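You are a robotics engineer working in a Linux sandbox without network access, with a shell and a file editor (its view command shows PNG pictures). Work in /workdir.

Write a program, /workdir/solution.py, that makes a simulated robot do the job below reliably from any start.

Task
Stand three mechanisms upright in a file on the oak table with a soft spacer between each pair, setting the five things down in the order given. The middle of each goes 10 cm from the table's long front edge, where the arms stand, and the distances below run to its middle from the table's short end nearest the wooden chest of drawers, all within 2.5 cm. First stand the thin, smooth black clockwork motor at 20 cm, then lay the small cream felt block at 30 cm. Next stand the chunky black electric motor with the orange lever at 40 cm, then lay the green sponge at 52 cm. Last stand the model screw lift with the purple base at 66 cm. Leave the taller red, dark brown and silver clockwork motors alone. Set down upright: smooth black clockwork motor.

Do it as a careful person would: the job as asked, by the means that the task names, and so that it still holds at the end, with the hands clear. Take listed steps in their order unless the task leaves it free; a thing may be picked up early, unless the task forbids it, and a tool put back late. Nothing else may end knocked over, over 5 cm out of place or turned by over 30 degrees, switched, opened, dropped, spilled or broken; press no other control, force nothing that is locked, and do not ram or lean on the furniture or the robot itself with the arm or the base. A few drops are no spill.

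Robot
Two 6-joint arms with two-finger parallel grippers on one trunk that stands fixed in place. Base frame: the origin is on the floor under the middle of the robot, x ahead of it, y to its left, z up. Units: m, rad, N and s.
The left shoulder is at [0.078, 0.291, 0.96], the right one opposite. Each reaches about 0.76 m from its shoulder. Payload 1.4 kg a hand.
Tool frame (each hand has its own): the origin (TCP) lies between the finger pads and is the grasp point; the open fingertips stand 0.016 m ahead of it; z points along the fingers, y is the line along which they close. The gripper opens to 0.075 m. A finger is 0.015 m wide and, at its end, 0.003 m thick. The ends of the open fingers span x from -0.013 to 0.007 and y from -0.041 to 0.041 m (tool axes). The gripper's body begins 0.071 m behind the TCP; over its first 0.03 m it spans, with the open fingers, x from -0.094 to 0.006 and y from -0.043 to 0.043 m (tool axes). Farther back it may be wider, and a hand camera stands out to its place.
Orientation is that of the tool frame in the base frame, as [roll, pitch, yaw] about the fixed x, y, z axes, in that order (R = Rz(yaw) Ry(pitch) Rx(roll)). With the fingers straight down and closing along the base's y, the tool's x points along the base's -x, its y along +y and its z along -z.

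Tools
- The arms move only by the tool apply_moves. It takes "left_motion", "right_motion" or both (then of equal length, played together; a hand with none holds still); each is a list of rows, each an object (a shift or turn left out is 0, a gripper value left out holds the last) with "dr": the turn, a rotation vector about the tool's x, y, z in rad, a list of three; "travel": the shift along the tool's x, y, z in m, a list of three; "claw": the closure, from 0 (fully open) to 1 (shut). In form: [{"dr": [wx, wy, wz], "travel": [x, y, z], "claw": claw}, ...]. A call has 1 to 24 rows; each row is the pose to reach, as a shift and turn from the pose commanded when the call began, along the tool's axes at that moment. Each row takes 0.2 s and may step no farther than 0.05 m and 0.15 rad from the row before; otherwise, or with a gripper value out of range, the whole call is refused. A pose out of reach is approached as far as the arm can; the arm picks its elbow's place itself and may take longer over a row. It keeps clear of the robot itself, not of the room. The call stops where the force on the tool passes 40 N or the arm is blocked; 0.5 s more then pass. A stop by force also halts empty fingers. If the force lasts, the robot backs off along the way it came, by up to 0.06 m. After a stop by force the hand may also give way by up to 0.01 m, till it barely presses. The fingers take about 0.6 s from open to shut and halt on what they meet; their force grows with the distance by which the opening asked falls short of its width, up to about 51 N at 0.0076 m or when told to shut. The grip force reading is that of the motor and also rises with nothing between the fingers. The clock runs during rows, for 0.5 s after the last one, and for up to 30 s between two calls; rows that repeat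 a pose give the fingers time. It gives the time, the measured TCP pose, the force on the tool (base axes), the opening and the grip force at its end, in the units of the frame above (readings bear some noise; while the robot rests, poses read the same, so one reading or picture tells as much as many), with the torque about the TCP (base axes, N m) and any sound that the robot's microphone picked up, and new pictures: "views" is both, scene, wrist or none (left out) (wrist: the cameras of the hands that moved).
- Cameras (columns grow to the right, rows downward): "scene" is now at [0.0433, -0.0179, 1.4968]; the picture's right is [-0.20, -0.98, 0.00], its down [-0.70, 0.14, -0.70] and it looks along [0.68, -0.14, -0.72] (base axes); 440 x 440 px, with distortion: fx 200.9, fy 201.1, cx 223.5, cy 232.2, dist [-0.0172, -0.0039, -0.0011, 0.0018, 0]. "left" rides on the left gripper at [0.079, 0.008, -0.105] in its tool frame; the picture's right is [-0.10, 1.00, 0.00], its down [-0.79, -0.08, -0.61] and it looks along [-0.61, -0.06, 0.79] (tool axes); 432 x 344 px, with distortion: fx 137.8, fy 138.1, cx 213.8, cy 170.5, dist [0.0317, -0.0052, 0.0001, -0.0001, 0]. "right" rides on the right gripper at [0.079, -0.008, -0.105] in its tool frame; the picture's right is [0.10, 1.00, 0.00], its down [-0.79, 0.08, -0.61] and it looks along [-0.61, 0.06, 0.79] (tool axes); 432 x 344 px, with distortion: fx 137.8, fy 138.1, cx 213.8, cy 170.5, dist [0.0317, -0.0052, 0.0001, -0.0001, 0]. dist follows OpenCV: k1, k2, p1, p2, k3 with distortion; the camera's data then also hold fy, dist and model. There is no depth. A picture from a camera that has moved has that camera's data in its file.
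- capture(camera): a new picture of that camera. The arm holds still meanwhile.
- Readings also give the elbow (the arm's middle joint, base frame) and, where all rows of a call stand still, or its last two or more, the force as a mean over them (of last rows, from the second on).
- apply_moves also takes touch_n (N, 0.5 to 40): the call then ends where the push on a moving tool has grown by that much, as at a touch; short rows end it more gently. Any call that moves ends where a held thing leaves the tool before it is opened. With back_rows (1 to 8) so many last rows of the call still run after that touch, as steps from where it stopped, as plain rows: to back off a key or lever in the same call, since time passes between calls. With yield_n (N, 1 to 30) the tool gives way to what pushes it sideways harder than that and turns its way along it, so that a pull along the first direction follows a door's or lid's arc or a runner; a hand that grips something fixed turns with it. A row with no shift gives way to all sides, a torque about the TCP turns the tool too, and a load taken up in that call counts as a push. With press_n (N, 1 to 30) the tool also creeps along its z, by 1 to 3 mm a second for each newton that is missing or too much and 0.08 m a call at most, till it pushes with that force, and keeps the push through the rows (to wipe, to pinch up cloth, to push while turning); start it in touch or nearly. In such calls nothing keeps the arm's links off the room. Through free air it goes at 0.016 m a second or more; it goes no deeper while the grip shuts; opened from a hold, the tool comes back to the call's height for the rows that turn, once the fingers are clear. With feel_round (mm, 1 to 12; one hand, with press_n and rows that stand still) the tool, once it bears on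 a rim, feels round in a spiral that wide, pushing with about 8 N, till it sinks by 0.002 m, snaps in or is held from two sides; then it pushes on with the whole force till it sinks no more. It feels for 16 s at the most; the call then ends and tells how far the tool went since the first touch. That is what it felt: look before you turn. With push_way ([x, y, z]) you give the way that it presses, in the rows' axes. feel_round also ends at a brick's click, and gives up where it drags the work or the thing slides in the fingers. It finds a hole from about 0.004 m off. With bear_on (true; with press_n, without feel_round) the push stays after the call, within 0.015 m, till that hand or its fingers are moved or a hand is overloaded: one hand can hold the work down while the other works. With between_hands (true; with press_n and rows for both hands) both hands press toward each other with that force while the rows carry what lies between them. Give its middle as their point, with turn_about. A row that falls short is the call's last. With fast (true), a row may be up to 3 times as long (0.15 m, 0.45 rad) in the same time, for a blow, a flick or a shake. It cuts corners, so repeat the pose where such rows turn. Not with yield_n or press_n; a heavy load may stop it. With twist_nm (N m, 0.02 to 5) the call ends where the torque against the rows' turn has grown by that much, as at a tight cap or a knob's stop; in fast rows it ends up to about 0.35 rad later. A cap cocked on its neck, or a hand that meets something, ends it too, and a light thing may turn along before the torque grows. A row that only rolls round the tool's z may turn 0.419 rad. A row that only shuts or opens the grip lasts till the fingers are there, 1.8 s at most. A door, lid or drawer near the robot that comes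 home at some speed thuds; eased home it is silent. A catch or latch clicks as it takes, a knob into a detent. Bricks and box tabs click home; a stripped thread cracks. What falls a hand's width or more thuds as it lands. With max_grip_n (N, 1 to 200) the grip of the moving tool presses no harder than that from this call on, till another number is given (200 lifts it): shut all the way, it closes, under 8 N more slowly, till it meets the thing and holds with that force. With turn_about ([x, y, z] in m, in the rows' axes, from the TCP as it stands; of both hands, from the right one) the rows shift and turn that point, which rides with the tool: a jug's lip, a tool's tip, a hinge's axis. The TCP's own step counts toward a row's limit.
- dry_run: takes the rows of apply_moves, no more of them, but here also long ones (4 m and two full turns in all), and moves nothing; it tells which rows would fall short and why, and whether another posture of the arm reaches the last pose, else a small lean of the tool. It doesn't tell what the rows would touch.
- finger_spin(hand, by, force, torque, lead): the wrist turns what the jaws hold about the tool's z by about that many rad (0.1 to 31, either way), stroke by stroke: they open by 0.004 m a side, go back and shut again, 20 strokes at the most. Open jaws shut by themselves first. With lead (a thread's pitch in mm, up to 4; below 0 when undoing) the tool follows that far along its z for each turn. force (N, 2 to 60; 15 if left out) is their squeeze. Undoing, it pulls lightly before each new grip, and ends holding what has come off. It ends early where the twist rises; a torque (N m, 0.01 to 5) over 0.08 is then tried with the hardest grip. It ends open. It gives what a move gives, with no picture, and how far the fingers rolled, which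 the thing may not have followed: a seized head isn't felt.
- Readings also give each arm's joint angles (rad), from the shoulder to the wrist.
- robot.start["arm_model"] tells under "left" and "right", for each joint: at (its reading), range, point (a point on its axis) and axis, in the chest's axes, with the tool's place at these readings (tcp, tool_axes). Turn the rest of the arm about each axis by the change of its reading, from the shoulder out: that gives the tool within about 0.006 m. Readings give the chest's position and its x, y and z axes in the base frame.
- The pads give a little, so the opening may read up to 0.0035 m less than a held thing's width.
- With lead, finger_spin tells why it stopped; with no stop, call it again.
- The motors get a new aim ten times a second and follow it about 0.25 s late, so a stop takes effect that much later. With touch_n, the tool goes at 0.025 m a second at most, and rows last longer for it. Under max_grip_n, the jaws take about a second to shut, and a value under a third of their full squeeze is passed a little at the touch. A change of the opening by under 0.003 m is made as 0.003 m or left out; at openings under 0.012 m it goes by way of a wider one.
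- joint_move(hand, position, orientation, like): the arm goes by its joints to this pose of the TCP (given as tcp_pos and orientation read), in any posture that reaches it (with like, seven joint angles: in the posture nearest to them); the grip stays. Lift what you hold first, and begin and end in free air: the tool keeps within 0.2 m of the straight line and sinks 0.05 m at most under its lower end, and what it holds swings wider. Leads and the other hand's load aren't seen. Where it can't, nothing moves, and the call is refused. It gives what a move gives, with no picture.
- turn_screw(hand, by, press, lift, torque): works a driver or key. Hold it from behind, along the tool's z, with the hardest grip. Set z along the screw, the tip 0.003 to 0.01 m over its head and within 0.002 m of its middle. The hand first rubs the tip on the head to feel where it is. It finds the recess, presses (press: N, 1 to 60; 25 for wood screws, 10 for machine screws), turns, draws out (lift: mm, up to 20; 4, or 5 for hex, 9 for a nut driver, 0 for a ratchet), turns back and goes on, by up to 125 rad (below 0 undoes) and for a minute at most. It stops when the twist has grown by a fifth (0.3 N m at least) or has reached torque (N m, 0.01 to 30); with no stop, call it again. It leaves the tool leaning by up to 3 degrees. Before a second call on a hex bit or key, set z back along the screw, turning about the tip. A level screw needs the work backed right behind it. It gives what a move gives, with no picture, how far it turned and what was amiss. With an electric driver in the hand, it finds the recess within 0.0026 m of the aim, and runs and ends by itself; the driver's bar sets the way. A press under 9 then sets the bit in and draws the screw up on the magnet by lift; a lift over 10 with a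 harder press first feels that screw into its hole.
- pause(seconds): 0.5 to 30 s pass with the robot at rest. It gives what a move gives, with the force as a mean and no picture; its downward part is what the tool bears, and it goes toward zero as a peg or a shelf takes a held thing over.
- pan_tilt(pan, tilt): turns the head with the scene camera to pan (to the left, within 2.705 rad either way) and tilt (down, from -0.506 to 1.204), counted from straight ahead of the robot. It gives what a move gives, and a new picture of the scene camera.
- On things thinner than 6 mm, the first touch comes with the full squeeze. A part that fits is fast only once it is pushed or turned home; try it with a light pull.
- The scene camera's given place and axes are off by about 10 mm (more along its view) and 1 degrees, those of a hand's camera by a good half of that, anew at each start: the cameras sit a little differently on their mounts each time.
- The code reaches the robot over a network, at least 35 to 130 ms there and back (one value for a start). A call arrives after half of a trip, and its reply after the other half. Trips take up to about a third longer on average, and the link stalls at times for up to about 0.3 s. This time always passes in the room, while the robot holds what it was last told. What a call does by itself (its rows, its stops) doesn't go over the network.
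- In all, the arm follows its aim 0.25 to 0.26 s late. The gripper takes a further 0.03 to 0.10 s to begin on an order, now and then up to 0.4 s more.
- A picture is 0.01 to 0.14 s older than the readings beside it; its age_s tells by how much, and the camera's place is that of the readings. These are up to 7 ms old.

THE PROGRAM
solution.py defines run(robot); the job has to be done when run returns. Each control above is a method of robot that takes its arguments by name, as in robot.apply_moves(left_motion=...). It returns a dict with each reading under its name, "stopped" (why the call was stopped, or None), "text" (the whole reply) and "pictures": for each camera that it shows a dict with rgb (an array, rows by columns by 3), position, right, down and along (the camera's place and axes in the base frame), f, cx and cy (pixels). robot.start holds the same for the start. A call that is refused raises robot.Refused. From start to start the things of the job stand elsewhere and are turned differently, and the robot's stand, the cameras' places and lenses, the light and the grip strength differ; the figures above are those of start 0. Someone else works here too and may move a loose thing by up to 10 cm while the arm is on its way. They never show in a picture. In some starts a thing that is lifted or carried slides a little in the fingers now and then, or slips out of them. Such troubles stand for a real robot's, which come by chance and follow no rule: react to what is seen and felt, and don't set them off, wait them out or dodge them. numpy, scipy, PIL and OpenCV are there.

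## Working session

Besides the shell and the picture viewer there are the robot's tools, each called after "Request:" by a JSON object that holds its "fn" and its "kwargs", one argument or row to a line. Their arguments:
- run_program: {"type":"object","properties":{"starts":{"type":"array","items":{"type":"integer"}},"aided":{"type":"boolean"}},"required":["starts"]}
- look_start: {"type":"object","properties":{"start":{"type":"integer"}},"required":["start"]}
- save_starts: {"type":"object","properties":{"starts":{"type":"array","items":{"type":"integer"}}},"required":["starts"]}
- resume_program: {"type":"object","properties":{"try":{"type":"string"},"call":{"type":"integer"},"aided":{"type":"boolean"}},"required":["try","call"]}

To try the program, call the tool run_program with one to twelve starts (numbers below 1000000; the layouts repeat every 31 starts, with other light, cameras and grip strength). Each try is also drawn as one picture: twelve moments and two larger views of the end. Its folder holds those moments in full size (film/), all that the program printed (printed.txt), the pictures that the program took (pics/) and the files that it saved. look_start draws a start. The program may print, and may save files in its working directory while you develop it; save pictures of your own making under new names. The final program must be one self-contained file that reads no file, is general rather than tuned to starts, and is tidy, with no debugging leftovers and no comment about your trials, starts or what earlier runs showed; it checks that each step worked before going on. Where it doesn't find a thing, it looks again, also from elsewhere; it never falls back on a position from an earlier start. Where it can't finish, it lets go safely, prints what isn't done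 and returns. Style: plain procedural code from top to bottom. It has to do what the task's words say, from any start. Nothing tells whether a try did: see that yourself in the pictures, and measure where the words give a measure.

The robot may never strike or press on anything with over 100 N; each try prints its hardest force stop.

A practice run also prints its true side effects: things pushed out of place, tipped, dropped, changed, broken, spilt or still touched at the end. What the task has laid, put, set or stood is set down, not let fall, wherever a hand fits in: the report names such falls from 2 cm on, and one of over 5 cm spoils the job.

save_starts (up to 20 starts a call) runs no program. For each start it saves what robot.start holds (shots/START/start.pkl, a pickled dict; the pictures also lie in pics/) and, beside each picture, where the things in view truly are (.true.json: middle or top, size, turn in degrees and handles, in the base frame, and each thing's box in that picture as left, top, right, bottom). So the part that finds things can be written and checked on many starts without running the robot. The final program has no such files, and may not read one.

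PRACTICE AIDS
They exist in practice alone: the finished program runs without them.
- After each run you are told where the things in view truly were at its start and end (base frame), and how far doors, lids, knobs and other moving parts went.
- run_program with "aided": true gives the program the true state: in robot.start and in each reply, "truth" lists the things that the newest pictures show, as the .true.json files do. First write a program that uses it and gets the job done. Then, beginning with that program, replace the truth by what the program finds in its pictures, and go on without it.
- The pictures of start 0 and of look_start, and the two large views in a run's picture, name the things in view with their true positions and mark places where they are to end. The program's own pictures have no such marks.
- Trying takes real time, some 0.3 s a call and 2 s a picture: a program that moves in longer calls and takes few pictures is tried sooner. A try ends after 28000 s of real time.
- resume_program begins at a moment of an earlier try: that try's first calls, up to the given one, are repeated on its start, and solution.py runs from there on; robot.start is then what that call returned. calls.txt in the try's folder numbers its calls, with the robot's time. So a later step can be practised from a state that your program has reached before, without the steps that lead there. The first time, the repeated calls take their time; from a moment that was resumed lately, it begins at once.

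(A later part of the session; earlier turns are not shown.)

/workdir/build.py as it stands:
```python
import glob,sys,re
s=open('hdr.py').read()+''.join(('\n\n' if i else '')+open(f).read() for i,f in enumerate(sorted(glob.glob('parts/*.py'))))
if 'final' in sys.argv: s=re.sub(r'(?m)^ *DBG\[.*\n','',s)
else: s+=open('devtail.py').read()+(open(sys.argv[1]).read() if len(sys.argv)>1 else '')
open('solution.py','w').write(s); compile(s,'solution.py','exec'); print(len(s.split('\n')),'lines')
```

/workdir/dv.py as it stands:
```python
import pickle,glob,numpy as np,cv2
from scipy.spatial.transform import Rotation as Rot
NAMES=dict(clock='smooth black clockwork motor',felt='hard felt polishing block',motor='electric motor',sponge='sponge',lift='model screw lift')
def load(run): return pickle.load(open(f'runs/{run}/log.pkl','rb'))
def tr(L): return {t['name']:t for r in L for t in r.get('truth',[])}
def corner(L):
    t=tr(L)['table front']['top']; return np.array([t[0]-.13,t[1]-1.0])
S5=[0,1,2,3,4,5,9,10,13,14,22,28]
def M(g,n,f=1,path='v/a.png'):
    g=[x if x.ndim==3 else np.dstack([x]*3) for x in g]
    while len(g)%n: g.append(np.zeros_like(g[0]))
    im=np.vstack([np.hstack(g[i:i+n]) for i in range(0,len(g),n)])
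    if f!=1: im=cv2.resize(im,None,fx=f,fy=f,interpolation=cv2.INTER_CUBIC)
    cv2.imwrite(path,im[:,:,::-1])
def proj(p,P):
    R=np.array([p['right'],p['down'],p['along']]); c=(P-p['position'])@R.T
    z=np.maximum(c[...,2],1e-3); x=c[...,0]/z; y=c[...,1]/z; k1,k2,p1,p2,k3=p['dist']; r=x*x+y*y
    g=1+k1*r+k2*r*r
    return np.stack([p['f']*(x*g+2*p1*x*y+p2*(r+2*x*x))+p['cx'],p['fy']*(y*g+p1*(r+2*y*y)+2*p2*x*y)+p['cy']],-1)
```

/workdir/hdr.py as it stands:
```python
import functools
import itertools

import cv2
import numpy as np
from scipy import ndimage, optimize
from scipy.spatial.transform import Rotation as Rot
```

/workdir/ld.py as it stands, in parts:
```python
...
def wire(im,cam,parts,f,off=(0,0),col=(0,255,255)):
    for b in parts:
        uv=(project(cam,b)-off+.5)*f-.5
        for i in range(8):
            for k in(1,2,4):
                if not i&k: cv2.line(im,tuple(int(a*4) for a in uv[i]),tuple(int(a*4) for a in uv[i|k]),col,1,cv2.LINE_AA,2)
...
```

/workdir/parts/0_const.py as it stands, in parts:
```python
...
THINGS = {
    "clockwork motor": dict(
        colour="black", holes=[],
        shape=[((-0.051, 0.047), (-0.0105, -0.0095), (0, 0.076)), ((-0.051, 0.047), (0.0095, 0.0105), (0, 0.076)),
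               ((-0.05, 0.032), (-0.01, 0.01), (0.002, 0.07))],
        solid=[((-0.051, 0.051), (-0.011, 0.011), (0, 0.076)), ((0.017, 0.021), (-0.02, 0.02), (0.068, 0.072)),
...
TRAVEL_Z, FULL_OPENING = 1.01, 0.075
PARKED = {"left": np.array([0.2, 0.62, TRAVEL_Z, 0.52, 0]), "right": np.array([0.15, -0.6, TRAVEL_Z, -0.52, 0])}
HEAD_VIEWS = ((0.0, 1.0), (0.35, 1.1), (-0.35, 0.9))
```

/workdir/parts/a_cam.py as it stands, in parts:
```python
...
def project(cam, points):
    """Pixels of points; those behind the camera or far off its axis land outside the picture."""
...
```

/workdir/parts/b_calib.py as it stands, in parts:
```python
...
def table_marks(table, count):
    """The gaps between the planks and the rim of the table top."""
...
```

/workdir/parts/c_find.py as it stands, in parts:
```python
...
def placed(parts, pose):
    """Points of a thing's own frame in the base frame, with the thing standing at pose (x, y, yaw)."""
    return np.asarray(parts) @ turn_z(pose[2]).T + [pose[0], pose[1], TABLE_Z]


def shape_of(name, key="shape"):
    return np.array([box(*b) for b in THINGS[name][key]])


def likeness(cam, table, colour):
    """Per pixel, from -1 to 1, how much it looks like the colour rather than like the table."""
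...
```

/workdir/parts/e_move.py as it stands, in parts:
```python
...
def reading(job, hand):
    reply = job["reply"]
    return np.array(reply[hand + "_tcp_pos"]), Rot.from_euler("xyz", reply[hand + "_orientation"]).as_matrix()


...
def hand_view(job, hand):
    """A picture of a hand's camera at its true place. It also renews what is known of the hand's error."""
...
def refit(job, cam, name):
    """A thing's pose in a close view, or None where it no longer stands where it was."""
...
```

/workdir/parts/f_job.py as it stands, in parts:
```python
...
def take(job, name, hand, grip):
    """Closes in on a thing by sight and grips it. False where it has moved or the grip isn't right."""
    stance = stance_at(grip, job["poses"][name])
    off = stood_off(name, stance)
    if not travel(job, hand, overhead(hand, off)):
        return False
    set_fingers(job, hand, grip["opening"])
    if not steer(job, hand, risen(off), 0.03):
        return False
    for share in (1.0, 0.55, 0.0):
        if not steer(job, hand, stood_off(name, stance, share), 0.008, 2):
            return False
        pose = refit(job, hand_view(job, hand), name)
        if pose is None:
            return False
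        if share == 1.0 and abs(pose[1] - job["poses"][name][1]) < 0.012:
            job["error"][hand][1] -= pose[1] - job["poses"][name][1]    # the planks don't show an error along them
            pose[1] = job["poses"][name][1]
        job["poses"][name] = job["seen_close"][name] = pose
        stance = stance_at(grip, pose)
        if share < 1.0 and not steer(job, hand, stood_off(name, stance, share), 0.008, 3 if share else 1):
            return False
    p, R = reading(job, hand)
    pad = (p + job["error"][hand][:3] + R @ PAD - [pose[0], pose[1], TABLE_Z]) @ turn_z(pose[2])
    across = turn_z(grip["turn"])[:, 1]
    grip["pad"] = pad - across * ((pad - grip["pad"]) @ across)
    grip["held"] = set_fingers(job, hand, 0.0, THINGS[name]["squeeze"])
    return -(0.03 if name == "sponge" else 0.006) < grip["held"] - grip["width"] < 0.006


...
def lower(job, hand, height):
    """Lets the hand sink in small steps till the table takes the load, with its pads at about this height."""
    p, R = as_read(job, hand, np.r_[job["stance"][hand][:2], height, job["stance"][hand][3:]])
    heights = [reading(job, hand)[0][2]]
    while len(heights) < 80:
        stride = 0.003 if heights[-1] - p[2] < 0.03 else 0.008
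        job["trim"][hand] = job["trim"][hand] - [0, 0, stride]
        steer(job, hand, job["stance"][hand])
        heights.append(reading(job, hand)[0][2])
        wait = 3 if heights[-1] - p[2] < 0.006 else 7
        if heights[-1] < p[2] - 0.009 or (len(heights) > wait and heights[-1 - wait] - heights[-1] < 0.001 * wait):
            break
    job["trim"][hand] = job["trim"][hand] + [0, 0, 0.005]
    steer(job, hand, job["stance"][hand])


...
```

Request:
{"fn": "run_program", "kwargs": {
  "starts": [4]
}}

```text
start 4: the program ran to its end; ended at 262 s after 179 calls; force stops 0; side effects: none; picture: runs/007_start4/film.png
truly, at the start (base frame, m): smooth black clockwork motor middle [0.493, -0.161, 0.798], turned 0.0 degrees; table front top [0.46, 0.6, 0.76], turned -90.0 degrees; hard felt polishing block middle [0.459, 0.04, 0.771], turned -64.0 degrees; electric motor middle [0.519, 0.154, 0.792], turned 0.0 degrees; sponge middle [0.601, 0.043, 0.776]; model screw lift middle [0.617, 0.314, 0.831], turned -90.0 degrees; electric motor shaft middle [0.491, 0.141, 0.792], turned to 0.0 degrees (shut 0.0, open 360.0); smooth black clockwork motor drive shaft middle [0.512, -0.162, 0.83], turned to 0.0 degrees (shut 0.0, open 360.0); lift screw crank middle [0.654, 0.3, 0.878], turned to -0.0 degrees (shut 0.0, open 2160.0); lift platform middle [0.63, 0.314, 0.781], slid to -0.0 (shut 0.0, open 0.049)
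truly, at the end (base frame, m): smooth black clockwork motor middle [0.44, -0.198, 0.798], turned 0.0 degrees; table front top [0.46, 0.6, 0.76], turned -90.0 degrees; hard felt polishing block middle [0.459, 0.04, 0.771], turned -64.0 degrees; electric motor middle [0.519, 0.154, 0.792], turned 0.0 degrees; sponge middle [0.601, 0.043, 0.776]; model screw lift middle [0.617, 0.314, 0.831], turned -90.0 degrees
truly, parts that move: electric motor shaft turns from 0 (shut) to 360 (open) degrees: 0 at the start, 0 to 0 on the way, 0 at the end; smooth black clockwork motor drive shaft turns from 0 (shut) to 360 (open) degrees: 0 at the start, 0 to 0 on the way, 0 at the end; lift screw crank turns from 0 (shut) to 2160 (open) degrees: -0 at the start, -0 to -0 on the way, -0 at the end; lift platform slides from 0 (shut) to 49 (open) mm: -0 at the start, -0 to -0 on the way, -0 at the end; kitchen scale tare button slides from 0 (shut) to 2 (open) mm: -0 at the start, -0 to -0 on the way, -0 at the end; electric motor reversing lever turns from 0 (shut) to 28 (open) degrees: 0 at the start, 0 to 0 on the way, 0 at the end
Not done: felt block, electric motor, sponge, screw lift - the felt block wouldn't go to its place
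```

```bash
cd /workdir; head -60 runs/007_start4/out.txt | cut -c1-170; wc -l parts/*
```

```text
  REFUSED joint_move it found no way there; nothing moved
  TEXT 3 left hand out of reach, approached as far as the arm can: row 15 (row 15: joint 4 at its end (1 is at the shoulder); short by 0.007 m and 0.0 rad)
  view0 c10 left err[1 2 -3][0.8 2.6 4.0] n203 
  REFUSED joint_move it found no way there; nothing moved
  TEXT 12 left hand out of reach, approached as far as the arm can: row 15 (row 15: joint 4 at its end (1 is at the shoulder); short by 0.008 m and 0.017 rad)
  view1 c14 right err[2 1 4][-1.5 -1.7 0.1] n144 
calibrated True [330 -400 1]
survey c16 t22 screw[288 715]-1/0.59 scale[390 114]0/0.88 spong[271 443]-0/0.84 clock[164 239]-0/0.60 elect[184 555]179/0.69 felt [128 440]-64/0.76 
plan clockwork motor 0s cost 1 right pad[-12 0 60] turn/tilt[0.0 25.0] open49 h12 stops [('[100 200]', 0)]
   s19 [482 -161 944] miss[-0 1 -2] trim[0 0 0] rot[0.1 0.5 0.2] F[4 1 2] w48.9 
   s21 [482 -161 904] miss[-0 0 1] trim[-0 -1 -4] rot[0.5 -0.5 0.2] F[1 1 2] w48.9 
  view2 c22 right err[1 3 5][-1.4 -1.5 0.1] n160 
  refit clockwork motor d[0 0][0.1] match 0.69 shown 1.00 
   s24 [482 -161 866] miss[0 -0 1] trim[-0 -2 -6] rot[0.3 -0.2 -0.0] F[-4  0  1] w48.9 
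  view3 c25 right err[0 3 5][-1.4 -1.7 0.2] n144 
  refit clockwork motor d[-4 1][0.2] match 0.76 shown 1.00 
   s28 [478 -161 866] miss[2 -0 0] trim[2 -0 3] rot[0.2 0.3 -0.1] F[-3  0 -1] w48.9 
   s30 [478 -161 820] miss[1 0 2] trim[-2 -1 -5] rot[0.5 -0.5 0.0] F[ 0 -1  2] w48.9 
  view4 c31 right err[0 2 5][-1.5 -1.8 -0.1] n118 
  refit clockwork motor d[1 1][-1.0] match 0.75 shown 1.00 
   s33 [479 -160 820] miss[-0 -0 -2] trim[-0 -0 -4] rot[0.2 -0.3 0.6] F[-4 -2  1] w48.9 
 take c34 clockwork motor True held 0.0234 pad[-12 0 58]
   s37 [479 -160 830] miss[-9 -2 -4] trim[6 2 11] rot[-0.9 3.2 0.2] F[-2 -1 -5] w23.4 
   s38 [418 -200 830] miss[-8 -0 -3] trim[6 2 11] rot[-1.0 3.8 -0.2] F[ 5  2 -5] w23.4 
   s41 [418 -200 828] miss[0 0 2] trim[15 3 12] rot[-0.7 2.9 -0.2] F[-5  0 -3] w23.4 
 carry c41 True w 0.0234
   s42 [418 -200 828] miss[-0 0 -1] trim[15 3 9] rot[-0.8 3.3 -0.1] F[-2  0 -3] w23.4 
   s43 [418 -200 828] miss[1 0 -1] trim[15 3 6] rot[-0.7 2.9 -0.2] F[-2 -1 -2] w23.4 
   s44 [418 -200 828] miss[3 1 -3] trim[15 3 3] rot[-0.6 2.7 -0.1] F[ 0  0 -2] w23.4 
   s45 [418 -200 828] miss[3 1 -6] trim[15 3 0] rot[-0.6 2.7 -0.1] F[ 0  1 -2] w23.4 
   s46 [418 -200 828] miss[5 2 -7] trim[15 3 -3] rot[-0.5 2.3 -0.1] F[-2  1  0] w23.4 
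   s47 [418 -200 828] miss[7 2 -8] trim[15 3 -6] rot[-0.4 1.7 -0.1] F[0 1 0] w23.4 
   s48 [418 -200 828] miss[8 2 -8] trim[15 3 -9] rot[-0.3 1.4 -0.1] F[-2  0  2] w23.4 
   s49 [418 -200 828] miss[8 2 -8] trim[15 3 -4] rot[-0.3 1.4 -0.1] F[-3 -1 -1] w23.4 
   s52 [426 -197 903] miss[6 1 5] trim[3 -0 6] rot[0.3 -0.1 0.0] F[3 1 0] w49.5 
  view5 c53 right err[0 2 6][-1.5 -1.6 0.0] n137 
  refit clockwork motor d[9 4][-0.7] match 0.73 shown 1.00 
   s54 [426 -197 943] miss[2 -0 0] trim[3 -0 6] rot[-0.0 0.8 0.1] F[-3 -1 -3] w49.5 
   s55 [426 -197 1010] miss[2 -1 0] trim[3 -0 6] rot[0.1 0.7 0.2] F[ 0  0 -2] w49.5 
survey c58 t76 screw[287 715]-1/0.58 scale[390 114]-0/0.88 spong[271 443]180/0.90 clock[109 202]-0/0.65 elect[184 555]180/0.70 felt [129 440]-65/0.76 
plan felt block 0s cost 4 right pad[0 0 21] turn/tilt[90.0 30.0] open75 h12 stops [('[100 300]', -90)]
   s61 [459 40 875] miss[-1 4 10] trim[0 0 0] rot[0.6 -0.3 0.1] F[0 0 2] w75.0 
   s63 [459 40 835] miss[-0 -0 1] trim[0 -3 -6] rot[0.4 -0.2 -0.1] F[0 0 2] w75.0 
  view6 c64 right err[-1 2 3][-1.1 -2.0 -0.1] n133 
  refit felt block d[0 -2][2.0] match 0.91 shown 1.00 
   s66 [459 40 811] miss[0 -1 0] trim[-1 -2 -7] rot[0.4 -0.5 -0.2] F[-2 -1  1] w75.0 
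  view7 c67 right err[-1 3 3][-0.8 -2.3 0.0] n120 
  refit felt block d[-1 1][-0.3] match 0.75 shown 1.00 
   s70 [458 41 811] miss[1 0 -0] trim[-0 1 -4] rot[0.4 -0.3 0.0] F[-4 -4  0] w75.0 
   s72 [458 41 781] miss[0 1 1] trim[-2 -1 -7] rot[0.4 -0.3 0.0] F[0 0 2] w75.0 
  view8 c73 right err[2 3 1][-1.1 -2.4 -0.2] n110 
  refit felt block d[-8 8][4.0] match 0.22 shown 0.80 LOST
 take c73 felt block False held None pad[0 0 21]
   s75 [462 42 833] miss[2 1 -5] trim[1 2 1] rot[-0.5 0.3 -0.2] F[-2 -2 -1] w75.0 
   s76 [462 42 873] miss[1 1 -8] trim[1 2 1] rot[-0.6 0.6 -0.2] F[ 2  0 -1] w75.0 
   s77 [441 23 1010] miss[4 2 -3] trim[1 2 1] rot[-0.3 0.2 -0.1] F[ 1  0 -1] w75.0 
survey c80 t108 screw[287 715]-0/0.58 scale[390 114]-0/0.88 spong[271 443]179/0.91 clock[109 202]-0/0.66 elect[184 555]180/0.70 felt [128 440]-64/0.76 
plan felt block 1s cost 4 left pad[0 0 21] turn/tilt[0.0 35.0] open68 h12 stops [('[100 300]', 0)]
   s83 [459 40 875] miss[2 -0 8] trim[0 0 0] rot[-0.0 -0.7 0.3] F[ 0 -1  1] w68.1 
   s85 [459 40 835] miss[-0 0 1] trim[-2 1 -6] rot[-0.0 -0.6 0.2] F[0 0 2] w68.1 
   73 parts/0_const.py
   96 parts/a_cam.py
  157 parts/b_calib.py
  120 parts/c_find.py
  226 parts/d_plan.py
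  147 parts/e_move.py
  129 parts/f_job.py
  948 total
```

```bash
cd /workdir; sed -i 's/TRAVEL_Z, 0.52, 0\])/TRAVEL_Z, 0.52, 0.2])/; s/TRAVEL_Z, -0.52, 0\])/TRAVEL_Z, -0.52, 0.2])/' parts/0_const.py; cat > sv.py <<'E'
# sv.py run i j k ... : hand views with fit and likeness
from ld import *
import sys
ims=[]; run=None
for a in sys.argv[1:]:
    if 'start' in a: L=load(a); continue
    v=L[int(a)]; cam=dict(v['cam']); cam['rgb']=cam['rgb'].astype('f4'); cam['grey']=cam['rgb'].mean(2); cam['free']=cam['free'].astype('f4')
    name=v.get('name'); im=cam['rgb'].astype('u1').copy(); like=likeness(cam,v['table'],THINGS[name]['colour'])*cam['free'] if name else cam['free']
    b=np.dstack([((like+1)*127).astype('u1')]*3)
    if name: wire(b,cam,placed(shape_of(name)[:2],v['poses'][name]),1,col=(0,200,255)); wire(b,cam,placed(shape_of(name)[:2],v['found']),1,col=(255,0,0))
    for u in project(cam,table_marks(v['table'],100)[:,:3]): cv2.circle(im,tuple(int(round(a)) for a in u),0,(0,0,255),-1)
    ims.append(np.vstack([x[:250,56:376][::-1,::-1] for x in(im,b)]))
M(ims,min(len(ims),5))
E
python sv.py 007_start4 4 7 8 11; grep refit runs/007_start4/out.txt | tail -15 | cut -c8- | paste - - -
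```

```text
 felt block d[2 -9][0.6] match 0.86 shown 1.00 	 felt block d[-1 -3][0.4] match 0.77 shown 1.00 	 felt block d[-1 -2][-0.1] match 0.33 shown 1.00 LOST
 felt block d[0 1][1.5] match 0.92 shown 1.00 	 felt block d[-1 0][-0.9] match 0.75 shown 1.00 	 felt block d[-8 7][5.0] match 0.18 shown 0.81 LOST
 felt block d[1 2][-0.7] match 0.85 shown 1.00 	 felt block d[-0 -0][1.3] match 0.78 shown 1.00 	 felt block d[0 -6][-2.5] match 0.34 shown 1.00 LOST
 felt block d[0 -1][2.0] match 0.92 shown 1.00 	 felt block d[-1 0][-0.8] match 0.78 shown 1.00 	 felt block d[-8 8][3.3] match 0.19 shown 0.80 LOST
 felt block d[0 -1][2.1] match 0.92 shown 1.00 	 felt block d[-1 1][-1.6] match 0.72 shown 1.00 	 felt block d[-8 8][4.7] match 0.20 shown 0.80 LOST
```

View /workdir/v/a.png

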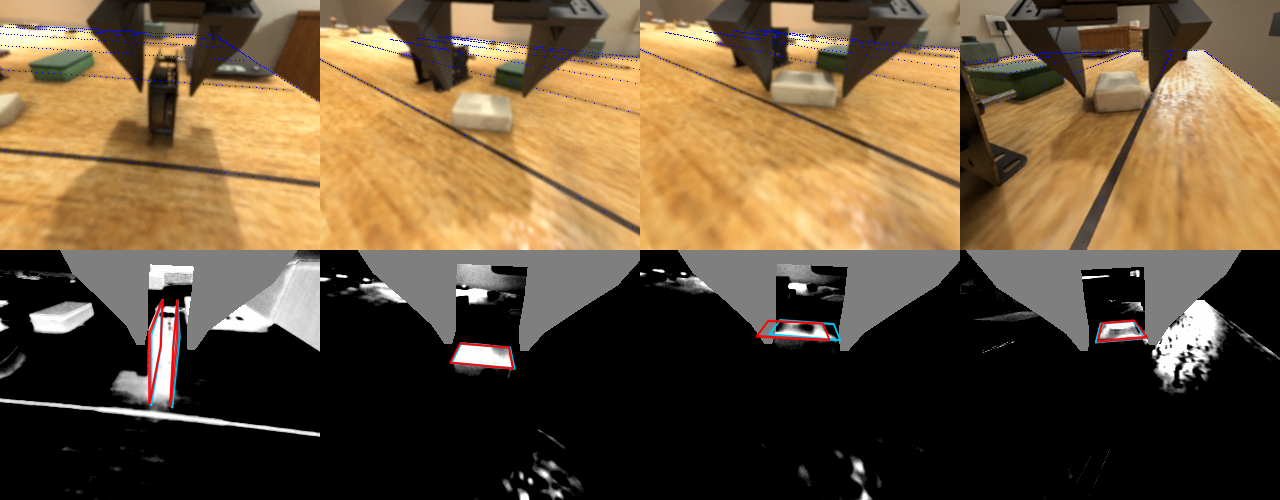

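```bash
cd /workdir; python - <<'E'
s=open('parts/f_job.py').read()
s=s.replace('''            return False
        pose = refit(job, hand_view(job, hand), name)
        if pose is None:''','''            return False
        if share == 0 and name != "screw lift":
            break
        pose = refit(job, hand_view(job, hand), name)
        if pose is None:''')
s=s.replace('''        job["trim"][hand] = job["trim"][hand] - [0, 0, stride]
''','''        drift = np.clip(p - reading(job, hand)[0], -0.004, 0.004)
        job["trim"][hand] = job["trim"][hand] + np.r_[0.5 * drift[:2], -stride]
''')
open('parts/f_job.py','w').write(s)
E
python build.py; cat > rep.py <<'E'
# rep.py runprefix [pattern] : short log
import sys,glob,re
for d in sorted(glob.glob(f'runs/{sys.argv[1]}*')):
    print('##',d)
    for l in open(d+'/out.txt'):
        if re.search(sys.argv[2] if len(sys.argv)>2 else r'^plan|FAIL|LOST|False|STOP|REFUS|TEXT|NOMOUNT|Error|line \d',l): print(l.rstrip()[:170])
E
```

```text
1024 lines
```

Request:
{"fn": "run_program", "kwargs": {
  "starts": [4,6]
}}

```text
start 4: the program ran to its end; ended at 344 s after 249 calls; force stops 0; side effects: none; picture: runs/008_start4/film.png
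truly, at the start (base frame, m): smooth black clockwork motor middle [0.493, -0.161, 0.798], turned 0.0 degrees; table front top [0.46, 0.6, 0.76], turned -90.0 degrees; hard felt polishing block middle [0.459, 0.04, 0.771], turned -64.0 degrees; electric motor middle [0.519, 0.154, 0.792], turned 0.0 degrees; sponge middle [0.601, 0.043, 0.776]; model screw lift middle [0.617, 0.314, 0.831], turned -90.0 degrees; electric motor shaft middle [0.491, 0.141, 0.792], turned to 0.0 degrees (shut 0.0, open 360.0); smooth black clockwork motor drive shaft middle [0.512, -0.162, 0.83], turned to 0.0 degrees (shut 0.0, open 360.0); lift screw crank middle [0.654, 0.3, 0.878], turned to -0.0 degrees (shut 0.0, open 2160.0); lift platform middle [0.63, 0.314, 0.781], slid to -0.0 (shut 0.0, open 0.049)
truly, at the end (base frame, m): smooth black clockwork motor middle [0.44, -0.199, 0.798], turned 0.0 degrees; table front top [0.46, 0.6, 0.76], turned -90.0 degrees; hard felt polishing block middle [0.433, -0.101, 0.771], turned -1.0 degrees; electric motor middle [0.519, 0.141, 0.792], turned -2.0 degrees; sponge middle [0.601, 0.043, 0.776]; model screw lift middle [0.617, 0.314, 0.831], turned -90.0 degrees
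truly, parts that move: electric motor shaft turns from 0 (shut) to 360 (open) degrees: 0 at the start, 0 to 0 on the way, 0 at the end; smooth black clockwork motor drive shaft turns from 0 (shut) to 360 (open) degrees: 0 at the start, 0 to 0 on the way, 0 at the end; lift screw crank turns from 0 (shut) to 2160 (open) degrees: -0 at the start, -0 to -0 on the way, -0 at the end; lift platform slides from 0 (shut) to 49 (open) mm: -0 at the start, -0 to -0 on the way, -0 at the end; kitchen scale tare button slides from 0 (shut) to 2 (open) mm: -0 at the start, -0 to -0 on the way, -0 at the end; electric motor reversing lever turns from 0 (shut) to 28 (open) degrees: 0 at the start, 0 to 0 on the way, 0 at the end
Not done: electric motor, sponge, screw lift - the electric motor wouldn't go to its place

start 6: the program ran to its end; ended at 208 s after 136 calls; force stops 0; side effects: none; picture: runs/008_start6/film.png
truly, at the start (base frame, m): smooth black clockwork motor middle [0.491, -0.179, 0.798], turned 0.0 degrees; table front top [0.41, 0.6, 0.76], turned -90.0 degrees; hard felt polishing block middle [0.53, 0.0, 0.771], turned 0.0 degrees; electric motor middle [0.483, 0.067, 0.792], turned 0.0 degrees; sponge middle [0.547, -0.078, 0.776]; model screw lift middle [0.454, 0.277, 0.831], turned -90.0 degrees; electric motor shaft middle [0.455, 0.054, 0.792], turned to 0.0 degrees (shut 0.0, open 360.0); lift platform middle [0.467, 0.277, 0.781], slid to -0.0 (shut 0.0, open 0.049); smooth black clockwork motor drive shaft middle [0.51, -0.179, 0.83], turned to 0.0 degrees (shut 0.0, open 360.0)
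truly, at the end (base frame, m): smooth black clockwork motor middle [0.407, -0.199, 0.798], turned 0.0 degrees; table front top [0.41, 0.6, 0.76], turned -90.0 degrees; hard felt polishing block middle [0.53, 0.0, 0.771], turned 0.0 degrees; electric motor middle [0.483, 0.067, 0.792], turned 0.0 degrees; sponge middle [0.547, -0.078, 0.776]; model screw lift middle [0.454, 0.277, 0.831], turned -90.0 degrees
truly, parts that move: electric motor shaft turns from 0 (shut) to 360 (open) degrees: 0 at the start, 0 to 0 on the way, 0 at the end; lift platform slides from 0 (shut) to 49 (open) mm: -0 at the start, -0 to -0 on the way, -0 at the end; smooth black clockwork motor drive shaft turns from 0 (shut) to 360 (open) degrees: 0 at the start, 0 to 0 on the way, 0 at the end; lift screw crank turns from 0 (shut) to 2160 (open) degrees: -0 at the start, -0 to -0 on the way, -0 at the end; kitchen scale tare button slides from 0 (shut) to 2 (open) mm: -0 at the start, -0 to -0 on the way, -0 at the end; electric motor reversing lever turns from 0 (shut) to 28 (open) degrees: 0 at the start, 0 to 0 on the way, 0 at the end; outer terminal nut turns from 0 (shut) to 360 (open) degrees: -0 at the start, -0 to -0 on the way, -0 at the end; speed knob turns from 0 (shut) to 270 (open) degrees: 0 at the start, 0 to 0 on the way, 0 at the end
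Not done: felt block, electric motor, sponge, screw lift - the felt block wouldn't go to its place
```

```bash
cd /workdir; grep -n -m1 -A16 "plan electric" runs/008_start4/out.txt | cut -c1-150; grep take runs/008_start4/out.txt; python rep.py 008_start6 | head -14; sed -n '/take c.* clock/,/^survey/p' runs/008_start6/out.txt | head -24| cut -c1-150; sed -n '/plan felt/,/^survey/p' runs/008_start6/out.txt | head -16| cut -c1-150
```

```text
62:plan electric motor 0s cost 2 left pad[-8 0 56] turn/tilt[180.0 25.0] open63 h12 stops [('[100 400]', 180)]
63-   s96 [524 155 924] miss[-2 -2 -4] trim[0 0 0] rot[0.1 0.7 -0.3] F[ 6 -2  0] w63.0 
64-   s98 [524 155 884] miss[-0 -1 1] trim[-0 2 -6] rot[-0.3 -0.4 -0.1] F[ 0 -1  2] w63.0 
65-  view8 c99 left err[-1 11 -3][0.4 3.1 3.5] n93 
66-  refit electric motor d[-1 8][-0.3] match 0.81 shown 1.00 
67-   s101 [523 155 853] miss[1 -0 -0] trim[-0 4 -6] rot[-0.6 -0.4 -0.3] F[ 2 -1  2] w63.0 
68-  view9 c102 left err[-1 3 -3][0.4 3.1 3.7] n92 
69-  refit electric motor d[0 -0][0.4] match 0.82 shown 1.00 
70-   s103 [523 155 853] miss[1 -0 -1] trim[-0 4 -6] rot[-0.6 -0.5 -0.5] F[ 0 -1  2] w63.0 
71-   s104 [523 155 816] miss[1 -0 1] trim[-0 4 -6] rot[-0.6 -0.6 -0.5] F[0 0 2] w63.0 
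72- take c105 electric motor False held 0.048 pad[-10 0 56]
73-   s106 [523 155 816] miss[2 2 0] trim[-1 3 -9] rot[-0.2 -0.7 -0.2] F[1 0 3] w48.0 
74-   s107 [523 155 816] miss[2 1 -0] trim[-2 2 -12] rot[-0.2 -0.7 -0.3] F[ 2 -3  6] w48.0 
75-   s108 [523 155 816] miss[2 1 -1] trim[-3 1 -15] rot[-0.1 -0.8 -0.3] F[ 5 -2  7] w48.0 
76-   s109 [523 155 816] miss[1 0 -0] trim[-3 1 -10] rot[-0.1 -0.8 -0.3] F[ 4 -1  5] w48.0 
77-   s112 [522 155 879] miss[-1 -0 -4] trim[1 -1 3] rot[0.2 0.6 -0.1] F[-1  1 -2] w63.0 
78-   s113 [522 155 919] miss[-1 0 -7] trim[1 -1 3] rot[0.4 1.0 -0.1] F[-3  1 -3] w63.0 
 take c29 clockwork motor True held 0.0234 pad[-11 0 61]
 take c71 felt block True held 0.0393 pad[0 0 23]
 take c105 electric motor False held 0.048 pad[-10 0 56]
 take c133 electric motor False held 0.0483 pad[-8 0 57]
 take c157 electric motor False held 0.048 pad[-9 0 56]
 take c181 electric motor False held 0.048 pad[-9 0 56]
 take c209 electric motor False held 0.048 pad[-9 0 56]
 take c237 electric motor False held 0.0483 pad[-9 0 57]
## runs/008_start6
plan clockwork motor 0s cost 1 right pad[-12 0 60] turn/tilt[180.0 25.0] open49 h12 stops [('[100 200]', 180)]
plan felt block 1s cost 11 right pad[0 0 21] turn/tilt[90.0 45.0] open75 h30 stops [('[100 400]', -90), ('[100 300]', -90)]
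  refit felt block d[-31 50][3.0] match -0.00 shown 0.03 LOST
 take c63 felt block False held None pad[0 0 21]
plan felt block 1s cost 10 right pad[0 0 21] turn/tilt[90.0 40.0] open75 h30 stops [('[100 400]', -90), ('[100 300]', -90)]
  refit felt block d[1 -1][3.1] match 0.00 shown 1.00 LOST
 take c76 felt block False held None pad[0 0 21]
plan felt block 1s cost 10 right pad[0 0 21] turn/tilt[90.0 40.0] open75 h30 stops [('[100 400]', -90), ('[100 300]', -90)]
  refit felt block d[-0 -0][4.7] match -0.01 shown 1.00 LOST
 take c89 felt block False held None pad[0 0 21]
plan felt block 1s cost 10 right pad[0 0 21] turn/tilt[-90.0 35.0] open75 h12 stops [('[100 400]', 179), ('[100 300]', 90)]
  refit felt block d[0 -1][3.8] match -0.08 shown 1.00 LOST
 take c102 felt block False held None pad[0 0 21]
 take c30 clockwork motor True held 0.0235 pad[-12 0 61]
   s33 [482 -178 833] miss[-9 -3 -5] trim[4 2 12] rot[-1.1 3.2 -0.1] F[-3 -1 -5] w23.5 
   s34 [392 -200 833] miss[-7 -2 -2] trim[4 2 12] rot[-1.2 3.5 0.0] F[ 4  1 -5] w23.5 
   s37 [392 -200 831] miss[-2 -1 -0] trim[13 5 11] rot[-1.1 3.1 0.1] F[-4 -2 -3] w23.5 
 carry c37 True w 0.0235
   s38 [392 -200 831] miss[-1 -0 -2] trim[14 5 8] rot[-1.0 3.2 0.1] F[-4 -2 -4] w23.5 
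   s39 [392 -200 831] miss[0 0 -5] trim[14 5 5] rot[-1.0 3.1 0.1] F[-2 -2 -2] w23.5 
   s40 [392 -200 831] miss[2 1 -7] trim[14 5 2] rot[-0.9 2.8 0.1] F[-2 -1 -3] w23.5 
   s41 [392 -200 831] miss[4 2 -7] trim[13 5 -1] rot[-0.7 2.4 0.1] F[ 0  0 -2] w23.5 
   s42 [392 -200 831] miss[5 2 -9] trim[11 4 -4] rot[-0.6 1.8 0.1] F[ 2  0 -1] w23.5 
   s43 [392 -200 831] miss[6 2 -10] trim[9 3 -7] rot[-0.3 1.3 0.1] F[2 1 1] w23.5 
   s44 [392 -200 831] miss[6 2 -9] trim[9 3 -2] rot[-0.3 1.3 0.1] F[ 3  1 -3] w23.5 
   s47 [400 -197 908] miss[0 -0 -0] trim[2 0 6] rot[-0.1 0.6 0.1] F[-1  0 -3] w49.5 
  view4 c48 right err[1 -4 -5][1.8 3.3 -4.2] n180 
  refit clockwork motor d[13 1][-0.0] match 0.68 shown 1.00 
   s49 [400 -197 948] miss[0 -1 -0] trim[2 0 6] rot[-0.3 0.8 -0.1] F[ 1  0 -2] w49.5 
   s50 [400 -197 1010] miss[1 -1 2] trim[2 0 6] rot[-0.1 0.3 -0.2] F[4 1 0] w49.5 
survey c53 t70 screw[172 678]-0/0.57 scale[393 115]0/0.86 spong[267 323]-0/0.83 clock[113 201]-1/0.60 elect[200 468]178/0.70 felt [251 400]0/0.73 
plan felt block 1s cost 11 right pad[0 0 21] turn/tilt[90.0 45.0] open75 h30 stops [('[100 400]', -90), ('[100 300]', -90)]
   s56 [532 1 875] miss[-0 -3 5] trim[0 0 0] rot[-0.2 -0.3 -0.1] F[-5 -3 -1] w75.0 
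   s58 [532 1 835] miss[1 -0 -0] trim[-2 1 -7] rot[0.1 -0.8 -0.0] F[ 0 -1  1] w75.0 
  view5 c59 right err[0 -4 -7][-0.5 6.6 -3.3] n117 
  refit felt block d[-1 10][-0.0] match 0.41 shown 0.96 
   s62 [531 1 811] miss[1 1 1] trim[2 4 9] rot[-0.6 0.4 0.0] F[-2 -1 -2] w75.0 
  view6 c63 right err[1 -15 -8][-0.6 6.7 -3.3] n94 
  refit felt block d[-31 50][3.0] match -0.00 shown 0.03 LOST
 take c63 felt block False held None pad[0 0 21]
   s65 [533 1 865] miss[-0 0 -0] trim[1 3 12] rot[-0.8 0.9 -0.1] F[-7 -3 -2] w75.0 
   s66 [533 1 905] miss[2 1 4] trim[1 3 12] rot[-0.5 0.3 -0.1] F[-2 -1 -1] w75.0 
   s67 [482 -31 1010] miss[1 3 -0] trim[1 3 12] rot[-0.9 1.1 -0.1] F[-1  1 -3] w75.0 
survey c70 t96 screw[173 679]-1/0.57 scale[394 115]0/0.86 spong[265 323]-1/0.83 clock[113 201]-1/0.60 elect[199 468]179/0.70 felt [251 400]0/0.73 
plan felt block 1s cost 10 right pad[0 0 21] turn/tilt[90.0 40.0] open75 h30 stops [('[100 400]', -90), ('[100 300]', -90)]
   s73 [532 1 875] miss[-1 -2 3] trim[0 0 0] rot[-0.2 -0.1 -0.1] F[-5 -3 -1] w75.0 
   s75 [532 1 835] miss[1 -1 0] trim[-2 -0 -8] rot[0.3 -1.0 -0.2] F[2 0 2] w75.0 
```

```bash
cd /workdir; python sv.py 008_start6 5 6 7 9 008_start4 9
```

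```text
(no output)
```

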